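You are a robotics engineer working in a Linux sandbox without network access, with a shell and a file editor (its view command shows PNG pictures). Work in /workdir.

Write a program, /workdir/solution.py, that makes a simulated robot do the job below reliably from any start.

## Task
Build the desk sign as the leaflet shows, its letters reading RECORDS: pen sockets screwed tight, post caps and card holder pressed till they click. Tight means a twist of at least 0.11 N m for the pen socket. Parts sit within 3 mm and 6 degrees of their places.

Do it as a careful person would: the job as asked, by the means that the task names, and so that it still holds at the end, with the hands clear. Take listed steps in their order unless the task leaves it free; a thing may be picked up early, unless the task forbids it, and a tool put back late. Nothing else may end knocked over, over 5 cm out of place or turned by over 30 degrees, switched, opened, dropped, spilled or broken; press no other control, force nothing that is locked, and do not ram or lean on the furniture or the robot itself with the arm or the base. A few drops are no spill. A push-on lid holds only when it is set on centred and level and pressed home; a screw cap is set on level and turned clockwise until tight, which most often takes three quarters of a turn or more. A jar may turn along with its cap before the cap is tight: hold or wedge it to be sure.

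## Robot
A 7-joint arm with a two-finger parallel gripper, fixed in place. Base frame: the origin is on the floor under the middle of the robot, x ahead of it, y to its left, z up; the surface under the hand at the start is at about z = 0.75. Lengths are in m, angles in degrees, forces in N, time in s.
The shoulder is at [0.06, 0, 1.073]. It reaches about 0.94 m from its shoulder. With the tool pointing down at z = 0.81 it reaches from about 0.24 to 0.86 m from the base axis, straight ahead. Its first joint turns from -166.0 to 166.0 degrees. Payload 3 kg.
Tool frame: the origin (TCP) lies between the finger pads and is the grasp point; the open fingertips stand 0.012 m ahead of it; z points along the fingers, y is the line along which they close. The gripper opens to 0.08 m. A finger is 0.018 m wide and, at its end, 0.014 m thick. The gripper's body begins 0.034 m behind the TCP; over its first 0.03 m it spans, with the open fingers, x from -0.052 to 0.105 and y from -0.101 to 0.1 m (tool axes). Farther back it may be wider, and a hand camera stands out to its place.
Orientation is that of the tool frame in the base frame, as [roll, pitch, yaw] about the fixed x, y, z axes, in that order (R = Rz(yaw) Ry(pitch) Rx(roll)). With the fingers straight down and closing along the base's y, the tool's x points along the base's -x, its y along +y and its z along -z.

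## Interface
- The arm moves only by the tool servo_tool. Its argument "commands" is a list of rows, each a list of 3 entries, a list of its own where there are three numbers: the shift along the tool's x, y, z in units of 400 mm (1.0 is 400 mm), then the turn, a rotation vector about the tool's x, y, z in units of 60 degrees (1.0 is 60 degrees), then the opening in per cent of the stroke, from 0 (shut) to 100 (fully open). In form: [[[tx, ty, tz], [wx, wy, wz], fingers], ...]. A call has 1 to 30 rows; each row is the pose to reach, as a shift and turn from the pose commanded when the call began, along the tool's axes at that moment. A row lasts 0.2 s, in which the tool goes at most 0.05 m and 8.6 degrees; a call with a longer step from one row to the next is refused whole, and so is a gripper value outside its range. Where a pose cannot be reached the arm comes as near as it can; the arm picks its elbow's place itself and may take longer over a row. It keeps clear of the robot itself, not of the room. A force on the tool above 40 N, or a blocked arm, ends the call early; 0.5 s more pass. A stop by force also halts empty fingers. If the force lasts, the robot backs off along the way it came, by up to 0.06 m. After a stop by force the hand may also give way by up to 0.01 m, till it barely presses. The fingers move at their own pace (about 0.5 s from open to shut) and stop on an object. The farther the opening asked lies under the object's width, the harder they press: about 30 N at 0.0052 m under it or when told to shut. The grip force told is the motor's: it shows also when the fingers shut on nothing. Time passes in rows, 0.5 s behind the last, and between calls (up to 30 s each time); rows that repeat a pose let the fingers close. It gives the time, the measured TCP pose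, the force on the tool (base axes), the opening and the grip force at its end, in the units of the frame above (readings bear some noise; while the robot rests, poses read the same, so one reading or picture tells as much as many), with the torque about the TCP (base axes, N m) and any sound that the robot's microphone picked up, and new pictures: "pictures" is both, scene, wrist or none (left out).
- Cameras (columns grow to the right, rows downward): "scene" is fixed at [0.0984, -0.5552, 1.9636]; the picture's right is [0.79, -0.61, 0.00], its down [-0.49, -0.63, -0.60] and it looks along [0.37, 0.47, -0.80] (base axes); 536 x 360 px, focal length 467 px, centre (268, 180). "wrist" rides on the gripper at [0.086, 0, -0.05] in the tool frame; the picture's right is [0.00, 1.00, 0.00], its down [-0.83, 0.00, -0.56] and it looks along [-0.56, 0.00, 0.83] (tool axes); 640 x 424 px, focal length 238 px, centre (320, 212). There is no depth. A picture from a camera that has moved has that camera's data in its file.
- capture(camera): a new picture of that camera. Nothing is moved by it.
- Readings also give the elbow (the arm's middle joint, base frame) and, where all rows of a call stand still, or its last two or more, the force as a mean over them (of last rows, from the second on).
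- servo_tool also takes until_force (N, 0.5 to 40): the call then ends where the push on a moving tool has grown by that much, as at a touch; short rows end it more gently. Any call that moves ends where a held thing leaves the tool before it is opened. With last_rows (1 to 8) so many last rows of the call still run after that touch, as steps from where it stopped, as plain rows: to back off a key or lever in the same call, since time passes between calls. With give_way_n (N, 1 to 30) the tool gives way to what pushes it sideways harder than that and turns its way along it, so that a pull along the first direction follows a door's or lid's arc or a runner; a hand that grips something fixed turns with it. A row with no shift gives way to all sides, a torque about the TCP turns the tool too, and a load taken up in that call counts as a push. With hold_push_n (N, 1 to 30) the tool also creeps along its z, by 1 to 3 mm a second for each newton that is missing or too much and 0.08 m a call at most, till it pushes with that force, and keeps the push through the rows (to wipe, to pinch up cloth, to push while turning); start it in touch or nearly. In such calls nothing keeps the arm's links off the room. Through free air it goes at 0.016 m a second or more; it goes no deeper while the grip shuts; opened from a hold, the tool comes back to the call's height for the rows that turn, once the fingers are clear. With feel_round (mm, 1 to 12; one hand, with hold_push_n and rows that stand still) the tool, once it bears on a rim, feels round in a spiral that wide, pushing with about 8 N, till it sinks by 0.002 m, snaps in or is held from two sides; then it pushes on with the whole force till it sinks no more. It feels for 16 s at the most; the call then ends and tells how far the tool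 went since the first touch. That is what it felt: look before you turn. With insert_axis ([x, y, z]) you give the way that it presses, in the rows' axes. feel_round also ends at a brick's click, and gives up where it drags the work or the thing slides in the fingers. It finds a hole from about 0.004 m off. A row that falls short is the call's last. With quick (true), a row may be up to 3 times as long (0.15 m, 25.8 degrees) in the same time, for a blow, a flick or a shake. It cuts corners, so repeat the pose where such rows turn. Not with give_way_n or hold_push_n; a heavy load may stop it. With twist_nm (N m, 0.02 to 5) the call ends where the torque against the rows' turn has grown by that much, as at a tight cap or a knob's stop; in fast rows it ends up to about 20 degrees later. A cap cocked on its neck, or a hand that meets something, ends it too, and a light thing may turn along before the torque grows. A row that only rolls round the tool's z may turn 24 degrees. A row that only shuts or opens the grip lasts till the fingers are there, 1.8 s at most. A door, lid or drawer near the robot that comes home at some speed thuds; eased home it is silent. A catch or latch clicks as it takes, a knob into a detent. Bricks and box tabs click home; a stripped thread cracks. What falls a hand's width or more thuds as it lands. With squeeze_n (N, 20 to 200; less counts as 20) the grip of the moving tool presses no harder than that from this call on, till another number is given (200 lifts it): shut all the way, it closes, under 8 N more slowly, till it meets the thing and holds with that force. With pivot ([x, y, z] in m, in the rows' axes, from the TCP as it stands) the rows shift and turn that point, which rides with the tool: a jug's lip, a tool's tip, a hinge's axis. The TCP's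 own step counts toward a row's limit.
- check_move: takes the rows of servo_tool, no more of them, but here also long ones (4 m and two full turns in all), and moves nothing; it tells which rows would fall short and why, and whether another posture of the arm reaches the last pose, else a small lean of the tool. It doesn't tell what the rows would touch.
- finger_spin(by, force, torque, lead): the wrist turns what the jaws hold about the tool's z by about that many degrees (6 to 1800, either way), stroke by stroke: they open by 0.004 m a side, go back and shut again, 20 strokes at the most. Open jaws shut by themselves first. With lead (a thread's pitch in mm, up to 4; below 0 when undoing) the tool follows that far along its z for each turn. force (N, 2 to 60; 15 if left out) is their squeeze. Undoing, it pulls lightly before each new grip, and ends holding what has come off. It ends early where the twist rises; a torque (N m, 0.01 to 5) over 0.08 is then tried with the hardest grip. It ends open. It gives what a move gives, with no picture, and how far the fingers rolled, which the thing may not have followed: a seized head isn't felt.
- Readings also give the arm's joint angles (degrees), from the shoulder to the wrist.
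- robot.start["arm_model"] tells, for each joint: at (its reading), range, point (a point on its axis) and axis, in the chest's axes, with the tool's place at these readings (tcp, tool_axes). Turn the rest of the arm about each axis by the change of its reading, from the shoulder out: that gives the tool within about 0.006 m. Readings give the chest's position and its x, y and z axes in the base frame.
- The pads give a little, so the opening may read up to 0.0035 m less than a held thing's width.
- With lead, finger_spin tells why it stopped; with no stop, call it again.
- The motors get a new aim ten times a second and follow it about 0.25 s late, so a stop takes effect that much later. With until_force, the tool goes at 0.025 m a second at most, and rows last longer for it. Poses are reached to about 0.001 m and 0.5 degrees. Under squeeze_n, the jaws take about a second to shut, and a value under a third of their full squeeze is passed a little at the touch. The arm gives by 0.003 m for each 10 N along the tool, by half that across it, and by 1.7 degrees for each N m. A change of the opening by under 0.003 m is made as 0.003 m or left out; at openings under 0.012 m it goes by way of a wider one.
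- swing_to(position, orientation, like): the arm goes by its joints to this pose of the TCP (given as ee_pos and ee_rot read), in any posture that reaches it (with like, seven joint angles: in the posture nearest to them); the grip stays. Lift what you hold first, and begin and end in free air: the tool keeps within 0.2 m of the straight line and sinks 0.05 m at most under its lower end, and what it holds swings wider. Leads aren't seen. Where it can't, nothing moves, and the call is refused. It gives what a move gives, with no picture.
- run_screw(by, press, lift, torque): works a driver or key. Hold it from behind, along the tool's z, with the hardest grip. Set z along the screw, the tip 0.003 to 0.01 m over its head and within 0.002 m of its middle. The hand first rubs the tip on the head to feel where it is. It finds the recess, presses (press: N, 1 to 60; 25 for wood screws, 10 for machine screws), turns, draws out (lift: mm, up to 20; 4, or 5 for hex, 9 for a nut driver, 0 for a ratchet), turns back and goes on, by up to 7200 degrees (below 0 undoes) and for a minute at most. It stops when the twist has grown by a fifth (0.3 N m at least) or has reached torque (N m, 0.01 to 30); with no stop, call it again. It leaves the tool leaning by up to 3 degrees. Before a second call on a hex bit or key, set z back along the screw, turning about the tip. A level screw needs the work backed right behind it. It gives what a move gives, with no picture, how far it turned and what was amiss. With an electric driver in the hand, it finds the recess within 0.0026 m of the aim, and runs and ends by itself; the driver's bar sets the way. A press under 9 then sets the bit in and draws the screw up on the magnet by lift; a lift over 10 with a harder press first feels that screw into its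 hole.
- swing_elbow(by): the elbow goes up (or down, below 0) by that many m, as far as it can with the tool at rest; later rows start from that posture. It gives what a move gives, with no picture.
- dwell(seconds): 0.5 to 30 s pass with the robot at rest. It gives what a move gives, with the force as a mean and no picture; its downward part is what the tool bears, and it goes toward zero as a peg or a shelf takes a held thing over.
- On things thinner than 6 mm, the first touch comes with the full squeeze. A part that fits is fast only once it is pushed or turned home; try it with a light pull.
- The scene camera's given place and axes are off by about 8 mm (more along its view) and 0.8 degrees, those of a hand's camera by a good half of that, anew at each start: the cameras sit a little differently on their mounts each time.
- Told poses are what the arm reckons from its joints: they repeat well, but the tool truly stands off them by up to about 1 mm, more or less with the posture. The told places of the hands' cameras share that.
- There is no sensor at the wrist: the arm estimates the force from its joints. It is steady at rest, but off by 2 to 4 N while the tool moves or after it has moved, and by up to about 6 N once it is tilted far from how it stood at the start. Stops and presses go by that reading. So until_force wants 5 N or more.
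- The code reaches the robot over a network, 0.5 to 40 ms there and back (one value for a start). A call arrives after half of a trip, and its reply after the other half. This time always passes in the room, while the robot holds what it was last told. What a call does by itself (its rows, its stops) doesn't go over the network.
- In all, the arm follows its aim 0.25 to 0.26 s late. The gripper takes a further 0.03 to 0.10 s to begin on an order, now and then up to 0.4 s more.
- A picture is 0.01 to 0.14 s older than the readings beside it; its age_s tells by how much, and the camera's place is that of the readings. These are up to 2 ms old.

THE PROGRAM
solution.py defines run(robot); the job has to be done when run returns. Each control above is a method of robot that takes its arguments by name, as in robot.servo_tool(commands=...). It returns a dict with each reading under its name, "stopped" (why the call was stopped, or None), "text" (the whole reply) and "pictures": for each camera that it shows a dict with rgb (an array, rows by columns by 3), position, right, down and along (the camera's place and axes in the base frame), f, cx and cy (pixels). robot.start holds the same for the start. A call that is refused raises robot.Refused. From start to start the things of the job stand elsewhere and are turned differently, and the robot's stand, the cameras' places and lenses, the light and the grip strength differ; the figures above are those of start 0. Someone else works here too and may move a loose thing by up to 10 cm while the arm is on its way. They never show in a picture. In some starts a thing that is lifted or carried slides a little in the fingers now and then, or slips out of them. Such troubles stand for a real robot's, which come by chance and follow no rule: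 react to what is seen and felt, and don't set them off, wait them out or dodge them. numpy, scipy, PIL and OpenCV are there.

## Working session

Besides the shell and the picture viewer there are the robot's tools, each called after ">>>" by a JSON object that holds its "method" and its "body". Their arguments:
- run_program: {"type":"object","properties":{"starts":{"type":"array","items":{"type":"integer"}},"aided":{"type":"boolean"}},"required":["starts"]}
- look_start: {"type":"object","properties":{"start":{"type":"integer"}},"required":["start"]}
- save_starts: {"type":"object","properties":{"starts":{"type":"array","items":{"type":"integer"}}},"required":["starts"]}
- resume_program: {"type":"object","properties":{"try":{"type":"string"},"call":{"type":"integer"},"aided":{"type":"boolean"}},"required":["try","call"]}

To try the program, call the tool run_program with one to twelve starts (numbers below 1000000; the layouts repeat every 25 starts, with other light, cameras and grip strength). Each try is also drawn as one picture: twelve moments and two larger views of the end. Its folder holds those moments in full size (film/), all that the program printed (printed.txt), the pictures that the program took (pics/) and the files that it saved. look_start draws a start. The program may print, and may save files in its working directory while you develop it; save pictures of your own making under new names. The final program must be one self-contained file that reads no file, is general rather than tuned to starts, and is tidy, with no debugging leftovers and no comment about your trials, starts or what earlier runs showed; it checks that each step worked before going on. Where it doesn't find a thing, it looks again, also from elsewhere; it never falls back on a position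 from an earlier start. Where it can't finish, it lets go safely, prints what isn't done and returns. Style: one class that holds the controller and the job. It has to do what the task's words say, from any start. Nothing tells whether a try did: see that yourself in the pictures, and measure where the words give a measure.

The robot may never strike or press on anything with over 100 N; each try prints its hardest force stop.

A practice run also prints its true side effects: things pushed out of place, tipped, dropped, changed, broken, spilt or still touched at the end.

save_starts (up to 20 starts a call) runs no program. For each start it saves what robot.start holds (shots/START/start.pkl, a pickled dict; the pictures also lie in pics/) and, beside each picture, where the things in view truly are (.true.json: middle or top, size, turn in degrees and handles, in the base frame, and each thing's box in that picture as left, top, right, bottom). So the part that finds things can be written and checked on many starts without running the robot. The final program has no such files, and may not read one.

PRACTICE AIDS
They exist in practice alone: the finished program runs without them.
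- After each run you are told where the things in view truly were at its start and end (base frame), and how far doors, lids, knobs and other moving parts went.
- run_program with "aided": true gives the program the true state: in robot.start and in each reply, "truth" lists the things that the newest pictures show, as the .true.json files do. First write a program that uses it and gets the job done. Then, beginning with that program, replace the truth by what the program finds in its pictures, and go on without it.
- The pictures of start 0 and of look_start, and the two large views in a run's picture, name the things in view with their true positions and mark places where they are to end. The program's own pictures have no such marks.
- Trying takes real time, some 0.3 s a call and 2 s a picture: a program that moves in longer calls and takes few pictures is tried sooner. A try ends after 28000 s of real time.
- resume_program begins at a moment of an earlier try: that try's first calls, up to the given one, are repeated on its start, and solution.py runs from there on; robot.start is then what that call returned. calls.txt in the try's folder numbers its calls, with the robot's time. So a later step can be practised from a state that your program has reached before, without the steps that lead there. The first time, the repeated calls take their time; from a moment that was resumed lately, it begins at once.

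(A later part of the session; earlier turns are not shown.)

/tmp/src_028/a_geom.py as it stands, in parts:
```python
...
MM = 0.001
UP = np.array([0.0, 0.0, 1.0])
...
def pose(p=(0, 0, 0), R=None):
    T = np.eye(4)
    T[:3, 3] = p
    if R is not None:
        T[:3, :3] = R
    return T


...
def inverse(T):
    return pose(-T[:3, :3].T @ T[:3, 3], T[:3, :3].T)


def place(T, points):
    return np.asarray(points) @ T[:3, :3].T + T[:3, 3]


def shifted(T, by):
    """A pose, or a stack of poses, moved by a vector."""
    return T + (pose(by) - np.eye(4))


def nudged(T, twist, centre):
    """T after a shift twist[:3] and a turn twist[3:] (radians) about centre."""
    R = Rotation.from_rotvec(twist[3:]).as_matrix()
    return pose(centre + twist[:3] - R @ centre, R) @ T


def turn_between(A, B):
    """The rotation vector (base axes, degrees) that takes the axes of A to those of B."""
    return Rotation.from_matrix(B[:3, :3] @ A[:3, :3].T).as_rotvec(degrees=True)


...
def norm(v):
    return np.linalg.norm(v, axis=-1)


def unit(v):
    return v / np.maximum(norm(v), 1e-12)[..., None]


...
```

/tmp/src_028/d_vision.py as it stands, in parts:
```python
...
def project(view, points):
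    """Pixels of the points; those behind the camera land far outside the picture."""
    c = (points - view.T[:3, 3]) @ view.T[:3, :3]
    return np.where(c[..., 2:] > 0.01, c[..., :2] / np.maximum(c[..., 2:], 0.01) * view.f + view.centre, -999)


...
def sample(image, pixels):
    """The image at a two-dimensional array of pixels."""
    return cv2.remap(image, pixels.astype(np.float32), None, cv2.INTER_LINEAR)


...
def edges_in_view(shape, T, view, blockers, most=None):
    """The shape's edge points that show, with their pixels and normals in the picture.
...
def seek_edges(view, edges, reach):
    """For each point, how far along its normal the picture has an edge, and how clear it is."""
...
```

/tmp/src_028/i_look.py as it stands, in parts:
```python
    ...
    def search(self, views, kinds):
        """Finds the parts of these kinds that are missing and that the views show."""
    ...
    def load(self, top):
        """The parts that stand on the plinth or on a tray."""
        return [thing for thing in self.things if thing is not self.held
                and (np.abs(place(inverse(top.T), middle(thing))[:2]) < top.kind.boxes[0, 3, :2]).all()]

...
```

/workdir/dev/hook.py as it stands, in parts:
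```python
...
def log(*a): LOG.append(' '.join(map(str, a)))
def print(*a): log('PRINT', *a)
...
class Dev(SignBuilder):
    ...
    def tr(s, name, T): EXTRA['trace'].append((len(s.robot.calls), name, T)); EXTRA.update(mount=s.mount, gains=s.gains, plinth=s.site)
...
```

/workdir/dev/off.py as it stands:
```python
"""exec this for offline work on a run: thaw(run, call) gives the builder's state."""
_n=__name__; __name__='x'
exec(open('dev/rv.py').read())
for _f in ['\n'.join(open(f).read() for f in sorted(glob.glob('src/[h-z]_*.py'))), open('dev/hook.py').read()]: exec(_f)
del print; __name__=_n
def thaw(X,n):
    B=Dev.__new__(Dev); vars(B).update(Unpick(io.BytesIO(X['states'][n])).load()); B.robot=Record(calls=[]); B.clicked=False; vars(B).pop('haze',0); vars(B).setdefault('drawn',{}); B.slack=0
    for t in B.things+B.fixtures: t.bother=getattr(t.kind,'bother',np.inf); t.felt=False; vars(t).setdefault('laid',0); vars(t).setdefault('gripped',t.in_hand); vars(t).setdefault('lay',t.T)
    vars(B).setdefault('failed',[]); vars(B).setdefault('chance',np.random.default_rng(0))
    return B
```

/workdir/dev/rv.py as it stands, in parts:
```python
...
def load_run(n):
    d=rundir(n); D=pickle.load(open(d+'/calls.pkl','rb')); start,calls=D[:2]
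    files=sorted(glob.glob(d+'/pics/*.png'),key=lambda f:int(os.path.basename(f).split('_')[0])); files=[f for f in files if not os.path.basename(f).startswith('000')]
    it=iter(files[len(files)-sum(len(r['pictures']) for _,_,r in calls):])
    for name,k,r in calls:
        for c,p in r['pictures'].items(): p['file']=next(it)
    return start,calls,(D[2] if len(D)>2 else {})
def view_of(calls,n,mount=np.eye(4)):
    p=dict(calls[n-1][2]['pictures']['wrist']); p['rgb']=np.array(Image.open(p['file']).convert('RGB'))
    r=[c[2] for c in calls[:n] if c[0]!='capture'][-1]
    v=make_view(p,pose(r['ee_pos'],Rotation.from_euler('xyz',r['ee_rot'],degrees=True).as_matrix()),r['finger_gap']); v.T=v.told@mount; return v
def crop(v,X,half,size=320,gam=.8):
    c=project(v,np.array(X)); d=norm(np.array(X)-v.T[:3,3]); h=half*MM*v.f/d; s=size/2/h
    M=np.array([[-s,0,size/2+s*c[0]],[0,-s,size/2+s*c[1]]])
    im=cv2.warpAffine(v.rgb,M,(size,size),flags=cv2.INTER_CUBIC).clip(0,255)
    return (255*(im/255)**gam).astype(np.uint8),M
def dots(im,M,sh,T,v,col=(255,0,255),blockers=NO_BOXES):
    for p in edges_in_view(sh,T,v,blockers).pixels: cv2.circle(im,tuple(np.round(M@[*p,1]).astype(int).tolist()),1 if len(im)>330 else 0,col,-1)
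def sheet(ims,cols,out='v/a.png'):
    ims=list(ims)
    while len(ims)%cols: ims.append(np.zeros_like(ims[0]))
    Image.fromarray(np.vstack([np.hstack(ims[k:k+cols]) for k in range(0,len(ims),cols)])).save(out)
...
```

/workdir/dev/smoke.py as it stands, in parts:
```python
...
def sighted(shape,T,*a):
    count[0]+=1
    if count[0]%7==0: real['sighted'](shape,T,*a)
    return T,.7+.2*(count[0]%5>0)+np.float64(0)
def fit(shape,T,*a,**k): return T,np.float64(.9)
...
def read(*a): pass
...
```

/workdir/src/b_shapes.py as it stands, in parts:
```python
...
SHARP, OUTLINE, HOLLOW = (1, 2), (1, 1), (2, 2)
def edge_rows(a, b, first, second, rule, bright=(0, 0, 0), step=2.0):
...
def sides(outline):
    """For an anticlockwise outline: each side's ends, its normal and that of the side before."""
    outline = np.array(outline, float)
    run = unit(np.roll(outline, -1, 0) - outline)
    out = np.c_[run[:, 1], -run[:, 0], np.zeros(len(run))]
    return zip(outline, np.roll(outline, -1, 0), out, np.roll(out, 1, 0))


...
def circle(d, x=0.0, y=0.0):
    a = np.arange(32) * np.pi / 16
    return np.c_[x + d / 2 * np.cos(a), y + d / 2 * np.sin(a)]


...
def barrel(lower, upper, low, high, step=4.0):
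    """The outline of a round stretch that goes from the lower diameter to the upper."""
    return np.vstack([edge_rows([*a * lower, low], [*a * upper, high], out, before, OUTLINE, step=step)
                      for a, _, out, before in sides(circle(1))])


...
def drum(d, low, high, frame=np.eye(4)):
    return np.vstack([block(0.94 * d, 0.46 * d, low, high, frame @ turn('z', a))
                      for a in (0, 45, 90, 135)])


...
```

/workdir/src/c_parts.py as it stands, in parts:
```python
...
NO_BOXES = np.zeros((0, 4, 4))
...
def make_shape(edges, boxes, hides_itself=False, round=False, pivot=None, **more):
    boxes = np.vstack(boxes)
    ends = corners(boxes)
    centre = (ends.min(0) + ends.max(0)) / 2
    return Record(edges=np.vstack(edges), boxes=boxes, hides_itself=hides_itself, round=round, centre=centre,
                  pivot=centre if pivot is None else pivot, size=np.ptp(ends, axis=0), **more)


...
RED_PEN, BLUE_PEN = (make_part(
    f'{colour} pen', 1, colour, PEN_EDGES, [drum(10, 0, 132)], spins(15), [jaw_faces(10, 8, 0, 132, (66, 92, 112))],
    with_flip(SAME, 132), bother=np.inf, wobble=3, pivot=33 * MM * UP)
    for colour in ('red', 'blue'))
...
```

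```bash
cd /workdir && cat src/d_vision.py | sed -n 1,215p; sed -n 1,40p dev/rv.py
```

```text
# ---------------------------------------------------------------- pictures

# How far a fit may go from where it starts: shifts (mm) and turns (degrees), by x, y and z.
FREE, FLAT = (5, 5, 5, 10, 10, 10), (5, 5, 0.01, 0.01, 0.01, 10)


def make_view(picture, tool=None, gap=0.0):
    """A picture, as brightness and two hues, with its camera's told pose; the hand's goes by the tool's."""
    axes = np.array([picture['right'], picture['down'], picture['along']]).T
    told = pose(picture['position'], Rotation.from_matrix(axes).as_matrix()) if tool is None else tool @ CAMERA
    rgb = cv2.GaussianBlur(picture['rgb'].astype(np.float32), (0, 0), 0.7)
    hues = -np.diff(np.log(rgb + 20), axis=2)
    fingers = NO_BOXES if tool is None else moved_boxes(tool, finger_boxes(gap))
    return Record(rgb=picture['rgb'], image=np.dstack([1.7 * rgb.mean(2), 90 * hues]), told=told, T=told, tool=tool,
                  f=picture['f'], centre=np.array([picture['cx'], picture['cy']]) - 0.5, fingers=fingers,
                  gains=np.ones(3), maps={})


def project(view, points):
    """Pixels of the points; those behind the camera land far outside the picture."""
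    c = (points - view.T[:3, 3]) @ view.T[:3, :3]
    return np.where(c[..., 2:] > 0.01, c[..., :2] / np.maximum(c[..., 2:], 0.01) * view.f + view.centre, -999)


def in_frame(view, pixels, border=3):
    h, w = view.image.shape[:2]
    return ((pixels > border) & (pixels < np.array([w, h]) - 1 - border)).all(-1)


def sample(image, pixels):
    """The image at a two-dimensional array of pixels."""
    return cv2.remap(image, pixels.astype(np.float32), None, cv2.INTER_LINEAR)


def in_sight(view, points, blockers):
    eye = view.T[:3, 3]
    return (in_frame(view, project(view, points)) & ~hidden(eye, points, view.fingers, 0.5 * MM)
            & ~hidden(eye, points, blockers, -0.5 * MM))


def edges_in_view(shape, T, view, blockers, most=None):
    """The shape's edge points that show, with their pixels and normals in the picture.

    Bright is the side of the normal on which an edge is brighter, where that is known, and
    inward the side on which the shape lies, where the edge is part of its outline.
    """
    rows = shape.edges
    sight = place(inverse(T), view.T[:3, 3]) - rows[:, :3]
    facing = ((rows[:, 6:9] * sight).sum(1) > 0).astype(int) + ((rows[:, 9:12] * sight).sum(1) > 0)
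    keep = np.flatnonzero((facing >= rows[:, 12]) & (facing <= rows[:, 13]))
    if most and len(keep) > most:
        keep = keep[np.linspace(0, len(keep) - 1, most).astype(int)]
    X, whole = place(T, rows[keep, :3]), len(keep)
    shows = in_sight(view, X, blockers)
    if shape.hides_itself:
        shows &= ~hidden(view.T[:3, 3], X, moved_boxes(T, shape.boxes), -0.7 * MM)
    rows, facing, X = rows[keep[shows]], facing[keep[shows]], X[shows]
    steps = np.array([0 * X, rows[:, 3:6], rows[:, 14:17], -rows[:, 6:9] - rows[:, 9:12]])
    pixels, along, bright, inward = project(view, X + MM * steps @ T[:3, :3].T)
    normal = unit(along - pixels)[:, ::-1] * [-1, 1]
    bright, inward = (np.sign(((side - pixels) * normal).sum(1)) for side in (bright, inward))
    return Record(X=X, pixels=pixels, normal=normal, bright=bright, inward=inward * (facing == 1),
                  share=len(X) / max(whole, 1))


def seek_edges(view, edges, reach):
    """For each point, how far along its normal the picture has an edge, and how clear it is."""
    steps = np.arange(-reach - 2, reach + 3)
    line = edges.pixels[:, None] + steps[:, None] * edges.normal[:, None]
    aside = edges.normal[:, None, ::-1] * [1, -1]
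    before, on, after = (sample(view.image, line + k * aside) for k in (-1, 0, 1))
    profile = (before + on + after) / 3
    across, along = (profile[:, 2:] - profile[:, :-2]) / 2, (after - before)[:, 2:-2] / 2
    strength = norm(across) * (across[..., 0] * edges.bright[:, None] >= 0)
    left, mid, right = strength[:, :-2], strength[:, 1:-1], strength[:, 2:]
    square = np.maximum(mid ** 2 - 3 * norm(along) ** 2, 0)
    clear = square / (square + 4.0 ** 2) * (mid >= left) * (mid > right)
    best = (clear * mid ** 0.25 * np.exp(-0.5 * (steps[2:-2] / reach) ** 2)).argmax(1)
    left, mid, right, clear = (a[np.arange(len(best)), best] for a in (left, mid, right, clear))
    offset = best - reach + np.clip(0.5 * (right - left) / np.maximum(2 * mid - left - right, 1e-6), -1, 1)
    return offset, clear


def edge_equations(shape, T, view, blockers, reach):
    """Misfits (pixels) of the shape's edges, how each grows as its point moves, and weights."""
    edges = edges_in_view(shape, T, view, blockers, 400)
    if not len(edges.X):
        return edges.X, edges.X, np.zeros(0), np.zeros(0)
    offset, clear = seek_edges(view, edges, reach)
    c = place(inverse(view.T), edges.X)
    rate = view.f / c[:, 2:] * np.c_[edges.normal, -(edges.normal * c[:, :2]).sum(1) / c[:, 2]]
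    return edges.X, rate @ view.T[:3, :3].T, offset, clear / (1 + (offset / (0.35 * reach)) ** 2)


def fit(shape, T, views, blockers, leeway, reaches=(4, 3, 3, 2, 2, 2), axes=np.eye(3), barred=np.zeros(3)):
    """Moves the pose T, but not along barred, till the shape's edges lie on those of the pictures.

    Gives the pose, and the share of the edge points that found their edge.
    """
    hold = np.kron(np.eye(2), axes) / (np.array(leeway) * np.repeat([MM, np.radians(1)], 3))
    hold = np.c_[hold, np.r_[0, 0, 0, 1e4 * shape.round * T[:3, 2]], np.r_[1e6 * barred, 0, 0, 0]]
    hold, gone, match = hold @ hold.T, np.zeros(6), 0.0
    for reach in reaches:
        centre = place(T, shape.pivot)
        found = [edge_equations(shape, T, view, blockers, reach) for view in views]
        if sum(len(X) for X, _, _, _ in found) < 8:
            return T, 0.0
        X, rate, offset, weight = (np.concatenate(part) for part in zip(*found))
        J = np.c_[rate, np.cross(X - centre, rate)]
        twist = np.linalg.solve(J.T * weight @ J + hold, J.T @ (weight * offset) - hold @ gone)
        T, gone, match = nudged(T, twist, centre), gone + twist, np.mean(np.minimum(1.5 * weight, 1))
    return T, match


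def sighted(shape, T, view, blockers, doubt, turning, axes=np.eye(3)):
    """The pose T as one picture corrects it, and the share of the edges that match.

    A picture tells well in which direction a thing is, but not how far. That is settled by how
    much T is in doubt along each of the axes (mm).
    """
    sight = (place(T, shape.pivot) - view.T[:3, 3]) @ axes
    return fit(shape, T, [view], blockers, (4, 4, 4, *turning), (5, 4, 3, 2, 2), axes, axes @ unit(sight / np.square(doubt)))


def fit_mount(shape, T, views):
    """Fits the camera's true place on the hand to the open fingers and to a shape on the desk, and that shape's pose."""
    in_hand = [Record(**{**vars(view), 'T': CAMERA, 'fingers': NO_BOXES}) for view in views]
    fingers = best_start(OPEN_FINGERS, SAME, in_hand, NO_BOXES, grid(15, 1, range(-15, 16)), 50)[0]
    mount, freedom = inverse(fingers @ CAMERA) @ CAMERA, np.eye(12)[:, [0, 1, 5, 6, 7, 8, 9, 10, 11]]
    for view in views:
        view.T = view.told @ mount
    T = best_start(shape, [T], views[:1], NO_BOXES, grid(20, 1), 200)[0]
    for reach in (8, 7, 6, 5, 4, 4, 3, 3, 2, 2, 2, 2):
        H, g = np.diag(np.tile(np.repeat([10 * MM, np.radians(1.0)], 3) ** -2.0, 2)), np.zeros(12)
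        for what, where, view in [(shape, T, view) for view in views] + [(OPEN_FINGERS, SAME[0], view) for view in in_hand]:
            view.T = (view.told if what is shape else CAMERA) @ mount
            X, rate, offset, weight = edge_equations(what, where, view, NO_BOXES, reach)
            own, moves = rate @ view.T[:3, :3], rate * (what is shape)
            J = np.c_[moves, np.cross(X - T[:3, 3], moves), -own, -np.cross(place(inverse(view.T), X), own)]
            H, g = H + J.T * weight @ J, g + J.T @ (weight * offset)
        twist = freedom @ np.linalg.solve(freedom.T @ H @ freedom, freedom.T @ g)
        T, mount = nudged(T, twist[:6], T[:3, 3]), mount @ nudged(np.eye(4), twist[6:], np.zeros(3))
    for view in views:
        view.T = view.told @ mount
    return T, mount


def ramp(x, low, high):
    return np.clip((x - low) / (high - low), 0, 1)


WOOD = np.array([170.0, 138.0, 94.0])   # the colours are scaled so that the trays have this one,
DESK_SHADE = 55                         # or less where the desk would then be brighter than this
PAINTS = {                              # of log(red / green), log(green / blue) and brightness
    'brass': lambda a, b, y: ramp(b - 1.5 * a, 0.22, 0.42) * ramp(b, 0.35, 0.55) * ramp(a, -0.1, -0.02),
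    'orange': lambda a, b, y: ramp(a, 0.52, 0.68) * ramp(b / np.maximum(a, 0.1), 0.4, 0.55),
    'red': lambda a, b, y: ramp(a - b, 0.2, 0.5) * ramp(b, -0.15, -0.03),
    'violet': lambda a, b, y: ramp(a - 2 * b, 0.15, 0.45) * ramp(a + 0.1 * b, 0.02, 0.12) * ramp(b, 0.12, 0),
    'blue': lambda a, b, y: ramp(b, -0.15, -0.35) * ramp(a, 0.25, 0.1),
    'teal': lambda a, b, y: ramp(a, -0.08, -0.22) * ramp(b, -0.3, -0.15),
    'mint': lambda a, b, y: ramp(b - a, 0.15, 0.25) * ramp(a, 0.02, -0.05) * ramp(b, 0.04, 0.12),
    'ivory': lambda a, b, y: ramp(a + b, 0.45, 0.3) * ramp(b, -0.08, 0.0) * ramp(a, -0.12, -0.05) * ramp(y, 58, 88),
    'grey': lambda a, b, y: ramp(a + b, 0.35, 0.18) * ramp(a + b, -0.45, -0.3) * ramp(y, 40, 65),
    'steel': lambda a, b, y: ramp(a + b, 0.45, 0.25) * ramp(a + b, -0.5, -0.3) * ramp(y, 50, 80)}


def paint(view, colour):
    """At each pixel, how like the colour it is, from 0 to 255."""
    if colour not in view.maps:
        rgb = cv2.GaussianBlur(view.rgb.astype(np.float32), (0, 0), 0.8) * view.gains.astype(np.float32)
        rgb = np.minimum(rgb, np.float32(255 * view.gains.min()))
        a, b = -np.diff(np.log(rgb + 8), axis=2).transpose(2, 0, 1)
        like = (255 * PAINTS[colour](a, b, rgb.mean(2))).astype(np.uint8)
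        view.maps[colour] = cv2.morphologyEx(like, cv2.MORPH_CLOSE, np.ones((5, 5), np.uint8))
    return view.maps[colour]


def edge_field(view):
    """At each pixel, how clear an edge is and its doubled angle, as a vector."""
    if 'edges' not in view.maps:
        gx, gy = (cv2.Sobel(view.image, -1, 1 - k, k, scale=1 / 8) for k in (0, 1))
        xx, yy, xy = (cv2.GaussianBlur((a * b).sum(-1), (0, 0), 0.8) for a, b in ((gx, gx), (gy, gy), (gx, gy)))
        field = np.dstack([xx - yy, 2 * xy]) / (xx + yy + 7.0 ** 2)[..., None]
        view.maps['edges'] = cv2.GaussianBlur(field, (0, 0), 0.8)
    return view.maps['edges']


def votes(shape, T, views, blockers, shifts, most=70, by_colour=True):
    """For each shift of T, how well the shape's edges and its colour meet those of the pictures."""
    total, count = np.zeros(len(shifts)), 0.2 * most
    for view in views:
        edges = edges_in_view(shape, T, view, blockers, most)
        if len(edges.X):
            c = np.float32(place(inverse(view.T), edges.X)) + np.float32(shifts @ view.T[:3, :3])[:, None]
            pixels, (u, v) = c[..., :2] / c[..., 2:] * view.f + view.centre, edges.normal.T
            total += sample(edge_field(view), pixels).reshape(len(shifts), -1) @ np.c_[u * u - v * v, 2 * u * v].ravel()
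            count += len(edges.X)
            if by_colour and hasattr(shape, 'colour'):
                like, step = paint(view, shape.colour), 2.5 * edges.normal
                total += (sample(like, pixels + step) / 255 - sample(like, pixels - step) / 255) @ edges.inward
    return total / count


def grid(half, step, heights=(0,)):
    """Shifts up to half (mm) either way, at some heights."""
    line = np.arange(-int(half / step), int(half / step) + 1) * step
    return np.array(list(itertools.product(line, line, heights))) * MM


def best_start(shape, poses, views, blockers, shifts, most=70, by_colour=True):
    """The one of the poses, shifted, that the pictures vote for, and its vote."""
    tallies = np.array([votes(shape, T, views, blockers, shifts, most, by_colour) for T in poses])
    k, j = np.unravel_index(tallies.argmax(), tallies.shape)
    return shifted(poses[k], shifts[j]), tallies[k, j]
"""rv.py RUN [half=mm] N N ... : the pictures of those calls, cut round the fitted thing, with the fit drawn."""
import sys,pickle,glob,os
for f in sorted(glob.glob('src/[a-g]_*.py')): exec(compile(open(f).read(),f,'exec'))
from PIL import Image
KIND={k.name:k for k in PARTS}
def rundir(n): 
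    g=glob.glob(f'runs/{n}*' if '_' not in n else f'runs/{n}'); return g[0]
def load_run(n):
    d=rundir(n); D=pickle.load(open(d+'/calls.pkl','rb')); start,calls=D[:2]
    files=sorted(glob.glob(d+'/pics/*.png'),key=lambda f:int(os.path.basename(f).split('_')[0])); files=[f for f in files if not os.path.basename(f).startswith('000')]
    it=iter(files[len(files)-sum(len(r['pictures']) for _,_,r in calls):])
    for name,k,r in calls:
        for c,p in r['pictures'].items(): p['file']=next(it)
    return start,calls,(D[2] if len(D)>2 else {})
def view_of(calls,n,mount=np.eye(4)):
    p=dict(calls[n-1][2]['pictures']['wrist']); p['rgb']=np.array(Image.open(p['file']).convert('RGB'))
    r=[c[2] for c in calls[:n] if c[0]!='capture'][-1]
    v=make_view(p,pose(r['ee_pos'],Rotation.from_euler('xyz',r['ee_rot'],degrees=True).as_matrix()),r['finger_gap']); v.T=v.told@mount; return v
def crop(v,X,half,size=320,gam=.8):
    c=project(v,np.array(X)); d=norm(np.array(X)-v.T[:3,3]); h=half*MM*v.f/d; s=size/2/h
    M=np.array([[-s,0,size/2+s*c[0]],[0,-s,size/2+s*c[1]]])
    im=cv2.warpAffine(v.rgb,M,(size,size),flags=cv2.INTER_CUBIC).clip(0,255)
    return (255*(im/255)**gam).astype(np.uint8),M
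def dots(im,M,sh,T,v,col=(255,0,255),blockers=NO_BOXES):
    for p in edges_in_view(sh,T,v,blockers).pixels: cv2.circle(im,tuple(np.round(M@[*p,1]).astype(int).tolist()),1 if len(im)>330 else 0,col,-1)
def sheet(ims,cols,out='v/a.png'):
    ims=list(ims)
    while len(ims)%cols: ims.append(np.zeros_like(ims[0]))
    Image.fromarray(np.vstack([np.hstack(ims[k:k+cols]) for k in range(0,len(ims),cols)])).save(out)
if __name__=='__main__':
    start,calls,X=load_run(sys.argv[1]); a=sys.argv[2:]; o=dict(x.split('=') for x in a if '=' in x); ims=[]
    size=int(o.get('size',320))
    for n in [int(x) for x in a if '=' not in x]:
        n=next(k for k in range(n,len(calls)+1) if 'wrist' in calls[k-1][2]['pictures'])
        v=view_of(calls,n,X.get('mount',np.eye(4))); tr=[t for t in X.get('trace',[]) if t[0]==n]
        if o.get('full'): im=np.ascontiguousarray(v.rgb[::-1,::-1]); M=np.array([[-1,0,639],[0,-1,423.]])
        else: im,M=crop(v,place(tr[0][2],KIND[tr[0][1]].centre) if tr and tr[0][1] in KIND else v.tool[:3,3],float(o.get('half',50)),size)
        for _,name,T in tr*int(o.get('dots',1)): dots(im,M,KIND.get(name,PLINTH),T,v,(255,0,255) if name in KIND else (0,255,0))
        cv2.putText(im,str(n),(2,12),0,.45,(0,255,255)); ims.append(im)
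    sheet(ims,min(len(ims),int(o.get('cols',2 if o.get('full') else 1280//size))))
```

```bash
cd /workdir && cat > dev/t53.py <<'E'
"""collect held-pen samples with truth -> v/pens.pkl"""
exec(open('dev/off.py').read())
import re
def tool_at(calls,n):
    r=[c[2] for c in calls[:n] if c[0]!='capture'][-1]; return pose(r['ee_pos'],Rotation.from_euler('xyz',r['ee_rot'],degrees=True).as_matrix())
out=[]
for s in (0,3,5,11,20,25,28,45):
    r=f'030_start{s}'; start,calls,X=load_run(r); L=open(f'runs/{r}/log.txt').read().split('\n'); tr={}
    for n,name,T in X['trace']: tr[n,name]=T
    name=None; first=True
    for l in L:
        m=re.search(r'TAKE #\d+ (\w+ \w+)',l)
        if m: name=m.group(1) if m.group(1) in('red pen','blue pen') else None; first=True; pre=None
        m=re.search(r'refit #(\d+) (red|blue) pen',l)
        if m and name and first: pre=int(m.group(1))
        m=re.search(r'hold #(\d+)',l)
        if m and name and first:
            first=False; n=int(m.group(1)); g=next(i for i in range(pre,n) if 'squeeze_n' in calls[i][1])+1
            G=inverse(tool_at(calls,g))@tr[pre,name]
            G=nudged(G,np.r_[0,0,0,np.cross(G[:3,2],unit(G[:3,2]*[1,0,1]))],place(G,RED_PEN.centre)); G=shifted(G,[0,-place(G,RED_PEN.centre)[1],0])
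            tool=tool_at(calls,n); pen=[t for t in calls[n-1][2]['truth'] if t['name'].startswith(name[:3])][0]
            out.append(dict(run=r,n=n,name=name,G=G,H=inverse(tool)@tr[n,name],c=place(inverse(tool),np.array(pen['centre'])),tilt=pen['tilt'],tool=tool,mount=X['mount'],gains=X['gains']))
pickle.dump(out,open('v/pens.pkl','wb'))
def tilt(T): return np.degrees(np.arccos(min(1,T[2,2])))
for s in sorted({o['run'] for o in out}):
    O=[o for o in out if o['run']==s]
    for key in 'GH':
        d=np.array([place(o[key],RED_PEN.centre)-o['c'] for o in O])*1000
        print(s[4:],key,'centre err',d.mean(0).round(1),d.std(0).round(1),'tilt est',' '.join('%.1f'%tilt(o['tool']@o[key]) for o in O))
    print('      true',' '*50,'   '.join(str(o['tilt']) for o in O))
    print('      H-G about y',' '.join('%.1f'%turn_between(o['G'],o['H'])[1] for o in O))
E
python dev/t53.py
```

```text
start0 G centre err [-0.1 -0.   0. ] [3.5 0.3 0.7] tilt est 0.4 0.1 0.1 0.1 0.2 0.2 0.3 0.3 0.2 0.1 0.1 0.2
start0 H centre err [-1.8 -0.2  1.3] [0.8 0.4 1.5] tilt est 2.4 13.3 2.5 3.9 2.1 3.4 2.6 5.3 2.2 2.2 2.2 7.4
      true                                                    1   15   1   2   1   1   1   3   1   1   1   2
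      H-G about y 2.5 -13.3 2.4 3.7 2.3 3.4 2.3 5.3 2.2 2.1 2.2 7.4
start11 G centre err [-1.8  0.2  0.3] [0.4 0.3 0.3] tilt est 0.3 0.1 0.3 0.1 0.1 0.1 0.2 0.3 0.2 0.4 0.1 0.2
start11 H centre err [-2.3  0.2  1.1] [0.9 0.3 0.6] tilt est 3.6 1.5 0.7 1.9 1.2 2.1 0.4 4.0 2.8 1.7 0.7 4.2
      true                                                    1   0   1   1   0   0   2   5   0   1   1   1
      H-G about y 3.9 1.5 -0.9 2.0 1.1 2.1 -0.2 3.6 2.7 1.6 0.7 4.0
start20 G centre err [-2.8 -0.1  0.4] [0.4 0.4 0.4] tilt est 0.1 0.0 0.4 0.1 0.2 0.3 0.0 0.2 0.2 0.3 0.1 0.2
start20 H centre err [-3.5 -0.   1.5] [0.9 0.4 1.1] tilt est 0.1 3.2 2.8 3.6 8.7 1.1 2.2 4.1 3.5 2.5 3.5 3.9
      true                                                    2   2   1   3   6   1   1   3   2   1   2   2
      H-G about y 0.0 3.1 2.9 3.5 8.9 1.3 2.2 4.0 3.3 2.2 3.5 4.1
start25 G centre err [-1.5  0.2  0.2] [0.6 0.3 0.4] tilt est 0.2 0.1 0.2 0.3 0.3 0.4 0.2 0.1 0.1 0.1 0.3 0.3
start25 H centre err [-1.8  0.2  0.8] [1.  0.3 0.6] tilt est 3.2 2.3 1.0 0.5 2.0 0.8 2.3 2.6 1.3 1.7 1.9 1.4
      true                                                    1   0   0   1   1   1   2   1   2   0   1   0
      H-G about y 3.0 2.3 1.0 0.3 1.8 1.1 -2.2 2.8 -1.2 1.8 1.9 1.7
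start28 G centre err [-1.   0.3  0.2] [1.1 0.3 0.6] tilt est 0.3 0.2 0.4 0.2 0.1 0.4 0.1 0.1 0.2 0.1 0.2 0.3
start28 H centre err [-1.3  0.6  1. ] [1.3 0.3 0.6] tilt est 0.9 1.8 1.2 1.8 2.9 4.8 1.7 3.4 2.6 3.5 1.6 3.2
      true                                                    1   0   2   0   1   1   0   1   1   1   0   0
      H-G about y 0.7 2.0 -0.7 1.9 2.9 5.1 1.8 3.5 2.7 3.6 1.5 2.9
start3 G centre err [-1.4 -0.3  0.3] [0.5 0.3 0.4] tilt est 0.2 0.3 0.2 0.1 0.1 0.3 0.3 0.1 0.2 0.1 0.3 0.3
start3 H centre err [-2.1 -0.3  1.3] [0.5 0.3 0.5] tilt est 1.9 2.4 2.0 1.7 2.4 1.7 3.0 3.7 2.1 1.7 2.4 2.6
      true                                                    0   1   1   0   1   0   1   2   0   0   1   1
      H-G about y 2.0 2.7 1.9 1.8 2.5 1.4 3.2 3.6 2.1 1.9 2.5 2.8
start45 G centre err [-1.7  0.2  0.3] [0.8 0.3 0.4] tilt est 0.4 0.3 0.4 0.2 0.1 0.3 0.2 0.2 0.1 0.0
start45 H centre err [-2.4  0.1  0.7] [1.2 0.3 1.1] tilt est 2.5 3.5 2.3 2.5 1.0 1.3 3.0 3.9 0.3 0.7
      true                                                    1   1   0   1   2   1   1   1   1   1
      H-G about y 2.8 3.4 2.6 2.7 -1.1 1.1 3.0 4.0 0.4 0.7
start5 G centre err [-0.9 -0.1  0.3] [0.3 0.3 0.5] tilt est 0.2 0.3 0.2 0.3 0.2 0.1 0.1 0.1 0.2 0.2 0.4 0.1
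start5 H centre err [-2.  -0.3  1.6] [0.8 0.3 1.1] tilt est 2.4 2.9 3.7 5.8 4.4 6.6 2.7 7.2 4.0 6.3 3.3 4.2
      true                                                    1   2   2   3   2   4   1   4   2   3   2   3
      H-G about y 2.5 3.0 3.5 5.5 4.6 6.7 2.5 7.2 4.2 6.5 2.9 4.2
```

```bash
cd /workdir && cat > dev/t54.py <<'E'
exec(open('dev/off.py').read())
O=pickle.load(open('v/pens.pkl','rb')); runs={}
def vw(o):
    if o['run'] not in runs: runs[o['run']]=load_run(o['run'])[1]
    v=view_of(runs[o['run']],o['n'],o['mount']); v.gains=o['gains']; return v
def true_pose(o):
    c=place(o['tool'],o['c']); return pose(c-RED_PEN.centre*[0,0,1])
if __name__=='__main__':
    ims=[]
    for o in [o for o in O if o['tilt']==0][::4][:5]:
        v=vw(o); T=true_pose(o)
        for d in (0,1):
            im,M=crop(v,place(T,np.array([0,0,.058])),52,620)
            if d: dots(im,M,RED_PEN,T,v,(0,255,0))
            ims.append(im[:,250:370])
    sheet(ims,10)
E
python dev/t54.py
```

```text
(no output)
```

View /workdir/v/a.png

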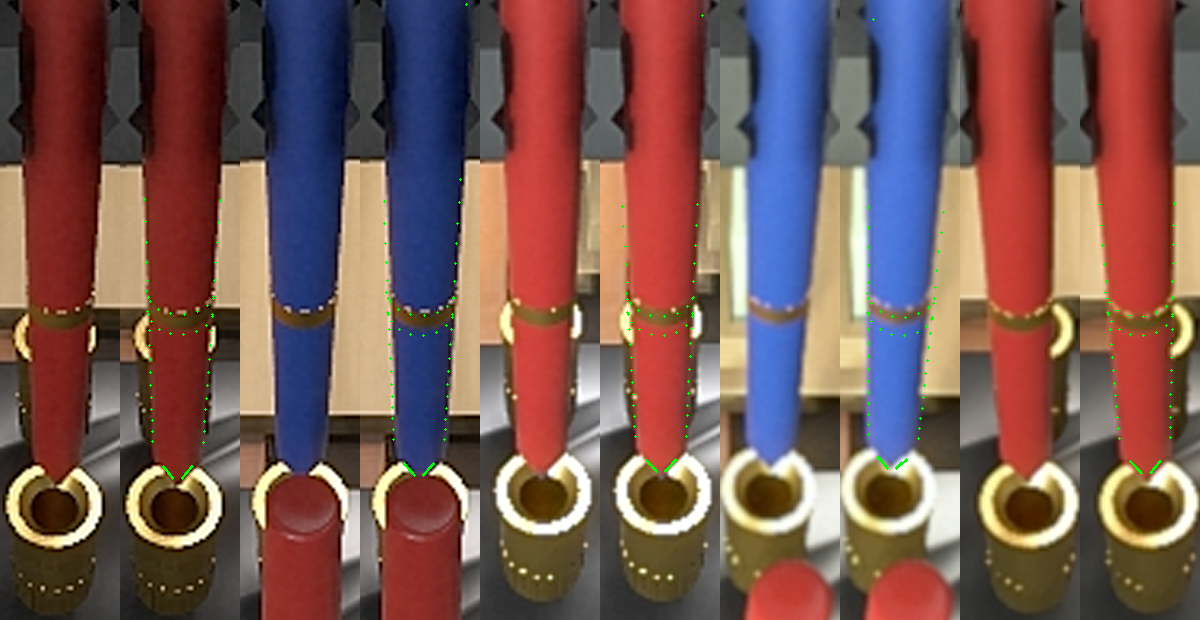

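```bash
cd /workdir && grep -n "def barrel" -A16 src/b_shapes.py; grep -n "def edge_rows" -A16 src/b_shapes.py; cat > dev/t55.py <<'E'
_m=__name__; __name__='z'
exec(open('dev/t54.py').read())
S=[o for o in O if o['tilt']<=1]; print(len(S))
V=[(vw(o),true_pose(o),o) for o in S]
for z0,z1,d in [(1,3,2.6),(3,5,4.2),(5,7.5,6),(8,11,9),(11,15,10)]+[(z,z+8,10) for z in range(15,95,8)]:
    sh=make_shape([barrel(d,d,z0,z1,.25)],[drum(10,0,132)]); ds=[]
    for v,T,o in V:
        e=edges_in_view(sh,T,v,NO_BOXES)
        if len(e.X)<2: continue
        off,cl=seek_edges(v,e,3); dist=place(inverse(v.T),e.X)[:,2]; mm=-off*e.inward*dist/v.f*1000
        side=np.sign((e.X-T[:3,3])@v.T[:3,0]); w=cl>.6
        if (w&(side>0)).any() and (w&(side<0)).any(): ds.append(d+np.median(mm[w&(side>0)])+np.median(mm[w&(side<0)]))
    if ds: print(z0,z1,len(ds),np.percentile(ds,[25,50,75]).round(2))
# the band along the facing line
for run in sorted({o['run'] for o in S}):
  R=[]
  for v,T,o in V:
    if o['run']!=run: continue
    w=unit((v.T[:3,3]-T[:3,3])*[1,1,0]); zs=np.arange(50,76,.1); P=T[:3,3]+.005*w+zs[:,None]*MM*UP
    pr=sample(v.image,project(v,P)[None])[0][:,1:]; base=np.median(pr,0); d=norm(pr-base); k=np.flatnonzero(d>d.max()/2); R.append((zs[k[0]],zs[k[-1]]))
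  print(run,len(R),np.median(R,0).round(1),np.std(R,0).round(1))
E
python dev/t55.py
```

```text
45:def barrel(lower, upper, low, high, step=4.0):
46-    """The outline of a round stretch that goes from the lower diameter to the upper."""
47-    return np.vstack([edge_rows([*a * lower, low], [*a * upper, high], out, before, OUTLINE, step=step)
48-                      for a, _, out, before in sides(circle(1))])
49-
50-
51-def mouth(outline, z, facing=UP):
52-    """The rim of a hole."""
53-    return np.vstack([edge_rows([*a, z], [*b, z], facing, facing, HOLLOW)
54-                      for a, b, _, _ in sides(outline)])
55-
56-
57-def recess(outline, floor, rim):
58-    """The border of a recess's pale floor, as it shows from steeply enough above."""
59-    rows = []
60-    for a, b, out, _ in sides(outline):
61-        slope = (rim - floor) / np.ptp(np.array(outline) @ out[:2])
10:def edge_rows(a, b, first, second, rule, bright=(0, 0, 0), step=2.0):
11-    a, b = np.array(a, float), np.array(b, float)
12-    length = norm(b - a)
13-    step = step if length < 4.5 else min(step, length / 10)
14-    count = max(1, int((length - 1.0) / step))
15-    share = 0.5 + (np.arange(count) - (count - 1) / 2) * step / length
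16-    rest = np.r_[(b - a) / length, first, second, rule, bright]
17-    return np.c_[(a + share[:, None] * (b - a)) * MM, np.tile(rest, (count, 1))]
18-
19-
20-def sides(outline):
21-    """For an anticlockwise outline: each side's ends, its normal and that of the side before."""
22-    outline = np.array(outline, float)
23-    run = unit(np.roll(outline, -1, 0) - outline)
24-    out = np.c_[run[:, 1], -run[:, 0], np.zeros(len(run))]
25-    return zip(outline, np.roll(outline, -1, 0), out, np.roll(out, 1, 0))
26-
65
1 3 9 [0.02 0.05 4.94]
3 5 6 [6.5  7.48 7.64]
5 7.5 7 [7.31 7.92 9.  ]
8 11 28 [10.21 10.43 10.74]
11 15 64 [10.52 10.83 10.97]
15 23 65 [10.62 10.75 11.05]
23 31 65 [10.43 10.67 10.97]
31 39 65 [10.4  10.71 10.96]
39 47 65 [10.29 10.56 10.77]
47 55 65 [10.26 10.51 10.86]
55 63 65 [10.36 10.58 10.84]
63 71 65 [10.2  10.41 10.59]
71 79 65 [10.22 10.42 10.56]
79 87 65 [10.24 10.38 10.55]
030_start0 8 [58.6 63.5] [0.5 0.5]
030_start11 10 [59.7 63.7] [0.4 0.5]
030_start20 4 [60.3 64.5] [0.7 0.6]
030_start25 10 [59.9 64.1] [0.5 0.5]
030_start28 11 [58.4 62.6] [0.4 0.6]
030_start3 11 [59.2 63.5] [0.4 0.2]
030_start45 9 [59.8 64.3] [0.6 0.5]
030_start5 2 [59.  63.7] [0.3 0.2]
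```

```bash
cd /workdir && cat > dev/t56.py <<'E'
_m=__name__; __name__='z'
exec(open('dev/t54.py').read())
V=[(vw(o),o) for o in O if o['tilt']<10]
def model(d0,d1,b0,b1,c0=1,c1=7.5):
    E=[barrel(1.6,7,c0,c1,.25),barrel(d0,d1,14,92),barrel(d1,7.9,94,131),*(edge_rows([*a,z],[*b,z],out,out,HOLLOW) for a,b,out,_ in list(sides(circle(11)))[::2] for z in (b0,b1))]
    return make_shape(E,[drum(10,0,132)],False,True,pivot=33*MM*UP)
def ev(sh,lee=1.5,doubt=(1,.3,1.5)):
    R=[]
    for v,o in V:
        G=o['tool']@o['G']; T,m=sighted(sh,G,v,NO_BOXES,doubt,(.5,lee,.5),o['tool'][:3,:3]); H=inverse(o['tool'])@T
        a=turn_between(o['G'],H)[1]; e=(place(H,RED_PEN.centre)-o['c'])*1000; R.append((a,o['tilt'],*e,m,sorted({x['run'] for x in O}).index(o['run'])))
    R=np.array(R); z=R[R[:,1]==0]; one=R[R[:,1]==1]; big=R[R[:,1]>=3]
    print('  t0 %.2f+-%.2f t1 %.2f+-%.2f big err %s centre'%(z[:,0].mean(),z[:,0].std(),one[:,0].mean(),one[:,0].std(),(big[:,0]-big[:,1]).round(1)),R[:,2:5].mean(0).round(1),R[:,2:5].std(0).round(1),'m %.2f'%R[:,5].mean(),'by run',[round(R[(R[:,6]==k)&(R[:,1]<=1),0].mean(),1) for k in range(8)])
for p in [(10.7,10.6,58.2,63),(10.8,10.35,58.2,63),(10.7,10.6,60,64.3),(10.8,10.35,60,64.3),(10.8,10.35,60,64.3,0,6.5),(10.8,10.35,60,64.3,2,8.5),(10.7,10.2,60,64.3)]:
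    print(p); ev(model(*p))
E
python dev/t56.py 2>&1 | sed 's/np.float64//g'
```

```text
(10.7, 10.6, 58.2, 63)
  t0 1.77+-0.47 t1 2.28+-0.87 big err [-2.7  2.4  2.   1.8  3.4  1.3 -1.3  1.6  1.   1. ] centre [-2.3  0.   1.3] [1.  0.4 1.1] m 0.74 by run [(2.5), (1.8), (2.3), (1.7), (2.4), (2.2), (2.2), (2.5)]
(10.8, 10.35, 58.2, 63)
  t0 1.72+-0.43 t1 2.26+-0.87 big err [-2.9  2.5  1.9  1.8  3.4  1.2 -1.2  1.6 -2.2  0.9] centre [-2.3  0.   1.3] [1.  0.4 1. ] m 0.73 by run [(2.4), (1.8), (2.2), (1.5), (2.4), (2.2), (2.1), (2.5)]
(10.7, 10.6, 60, 64.3)
  t0 1.06+-0.55 t1 1.46+-1.13 big err [-2.8  1.7  1.5  1.7  2.7  0.8 -2.   0.8 -2.8  0.3] centre [-1.6  0.1  1.7] [1.1 0.4 1. ] m 0.74 by run [(1.3), (1.1), (1.2), (1.1), (1.8), (1.2), (1.5), (1.5)]
(10.8, 10.35, 60, 64.3)
  t0 0.99+-0.54 t1 1.42+-1.13 big err [-3.1  1.6  1.4  1.6  2.6  0.5 -2.1  0.7 -5.1  0.2] centre [-1.6  0.   1.7] [1.1 0.4 1. ] m 0.74 by run [(1.3), (1.1), (1.2), (1.0), (1.8), (1.2), (1.4), (1.4)]
(10.8, 10.35, 60, 64.3, 0, 6.5)
  t0 0.41+-0.36 t1 0.92+-1.15 big err [-3.1  1.2  1.   1.3  2.2  0.4 -2.6  0.2 -1.9 -0.3] centre [-1.4  0.1  1.4] [1.1 0.4 1. ] m 0.74 by run [(0.7), (0.6), (0.6), (0.4), (1.3), (0.6), (0.9), (0.9)]
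(10.8, 10.35, 60, 64.3, 2, 8.5)
  t0 1.47+-0.38 t1 1.94+-1.07 big err [-3.1  1.9  1.7  1.6  3.2  1.1 -1.9  1.3 -5.   0.8] centre [-1.7  0.   1.9] [1.1 0.4 1. ] m 0.73 by run [(1.9), (1.7), (1.7), (1.4), (2.2), (1.7), (1.9), (2.0)]
(10.7, 10.2, 60, 64.3)
  t0 0.91+-0.37 t1 1.39+-1.11 big err [-3.3  1.6  1.3  1.4  2.6  0.4 -2.1  0.7 -5.1  0.2] centre [-1.5  0.   1.7] [1.1 0.4 1. ] m 0.73 by run [(1.3), (1.1), (1.1), (0.9), (1.7), (1.2), (1.3), (1.4)]
```

```bash
cd /workdir && python - <<'E'
s=open('dev/t56.py').read()
s=s.replace("def model(d0,d1,b0,b1,c0=1,c1=7.5):","def model(d0,d1,b0,b1,e0=1.6,e1=7,c0=1,c1=7.5):").replace("barrel(1.6,7,c0,c1,.25)","barrel(e0,e1,c0,c1,.25)")
s=s[:s.index('for p in [')]+"""for p in [(10.8,10.35,60,64.3,2.6,8),(10.8,10.35,60,64.3,3.2,8.6),(10.8,10.35,60,64.3,2.2,8.6,0,7),(10.8,10.35,60.5,64.8,2.2,8.6,0,7),(10.7,10.25,60.3,64.6,2.2,8,0,6),(10.7,10.25,60.3,64.6,3,9,0,7)]:
    print(p); ev(model(*p))
"""
open('dev/t56.py','w').write(s)
E
python dev/t56.py 2>&1 | sed 's/np.float64//g'
```

```text
(10.8, 10.35, 60, 64.3, 2.6, 8)
  t0 0.44+-0.60 t1 0.83+-1.13 big err [-3.1  0.7  0.3  0.   1.6 -0.  -2.8  0.1 -0.7 -0.4] centre [-1.4  0.1  1.4] [1.1 0.4 0.9] m 0.75 by run [(0.6), (0.5), (0.5), (0.3), (1.4), (0.6), (0.9), (0.9)]
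(10.8, 10.35, 60, 64.3, 3.2, 8.6)
  t0 0.12+-0.58 t1 0.47+-1.13 big err [-2.6  0.2 -0.4 -0.5  0.9 -0.2 -3.4 -0.4 -0.1 -0.9] centre [-1.3  0.1  1.2] [1.2 0.4 0.9] m 0.74 by run [(0.2), (0.1), (0.1), (0.1), (1.0), (0.2), (0.6), (0.6)]
(10.8, 10.35, 60, 64.3, 2.2, 8.6, 0, 7)
  t0 0.09+-0.72 t1 0.37+-1.13 big err [-2.9  0.4 -0.2 -0.2  1.2 -0.5 -3.  -0.5 -1.2 -0.9] centre [-1.3  0.1  1.2] [1.2 0.4 0.9] m 0.74 by run [(0.1), (0.1), (0.0), (-0.0), (1.0), (0.1), (0.5), (0.4)]
(10.8, 10.35, 60.5, 64.8, 2.2, 8.6, 0, 7)
  t0 0.29+-0.87 t1 0.29+-1.19 big err [-3.   0.1 -0.2 -0.4  1.1 -0.8 -3.3 -0.7 -1.1 -1.3] centre [-1.3  0.1  1.2] [1.3 0.4 1. ] m 0.73 by run [(0.0), (0.0), (0.1), (0.1), (1.1), (0.2), (0.4), (0.1)]
(10.7, 10.25, 60.3, 64.6, 2.2, 8, 0, 6)
  t0 0.03+-0.91 t1 0.27+-1.18 big err [-3.1  0.2 -0.3 -0.6  1.3 -0.9 -3.2 -0.6 -4.6 -1.2] centre [-1.3  0.1  1.1] [1.3 0.4 0.9] m 0.73 by run [(-0.2), (-0.2), (0.4), (-0.1), (1.1), (0.0), (0.3), (0.1)]
(10.7, 10.25, 60.3, 64.6, 3, 9, 0, 7)
  t0 -0.19+-0.93 t1 0.01+-1.20 big err [-2.5 -0.3 -0.9 -0.9  0.3 -1.  -3.8 -1.1 -1.  -1.6] centre [-1.2  0.1  1. ] [1.3 0.4 0.9] m 0.73 by run [(-0.5), (-0.5), (0.1), (-0.4), (0.9), (-0.2), (0.2), (-0.1)]
```

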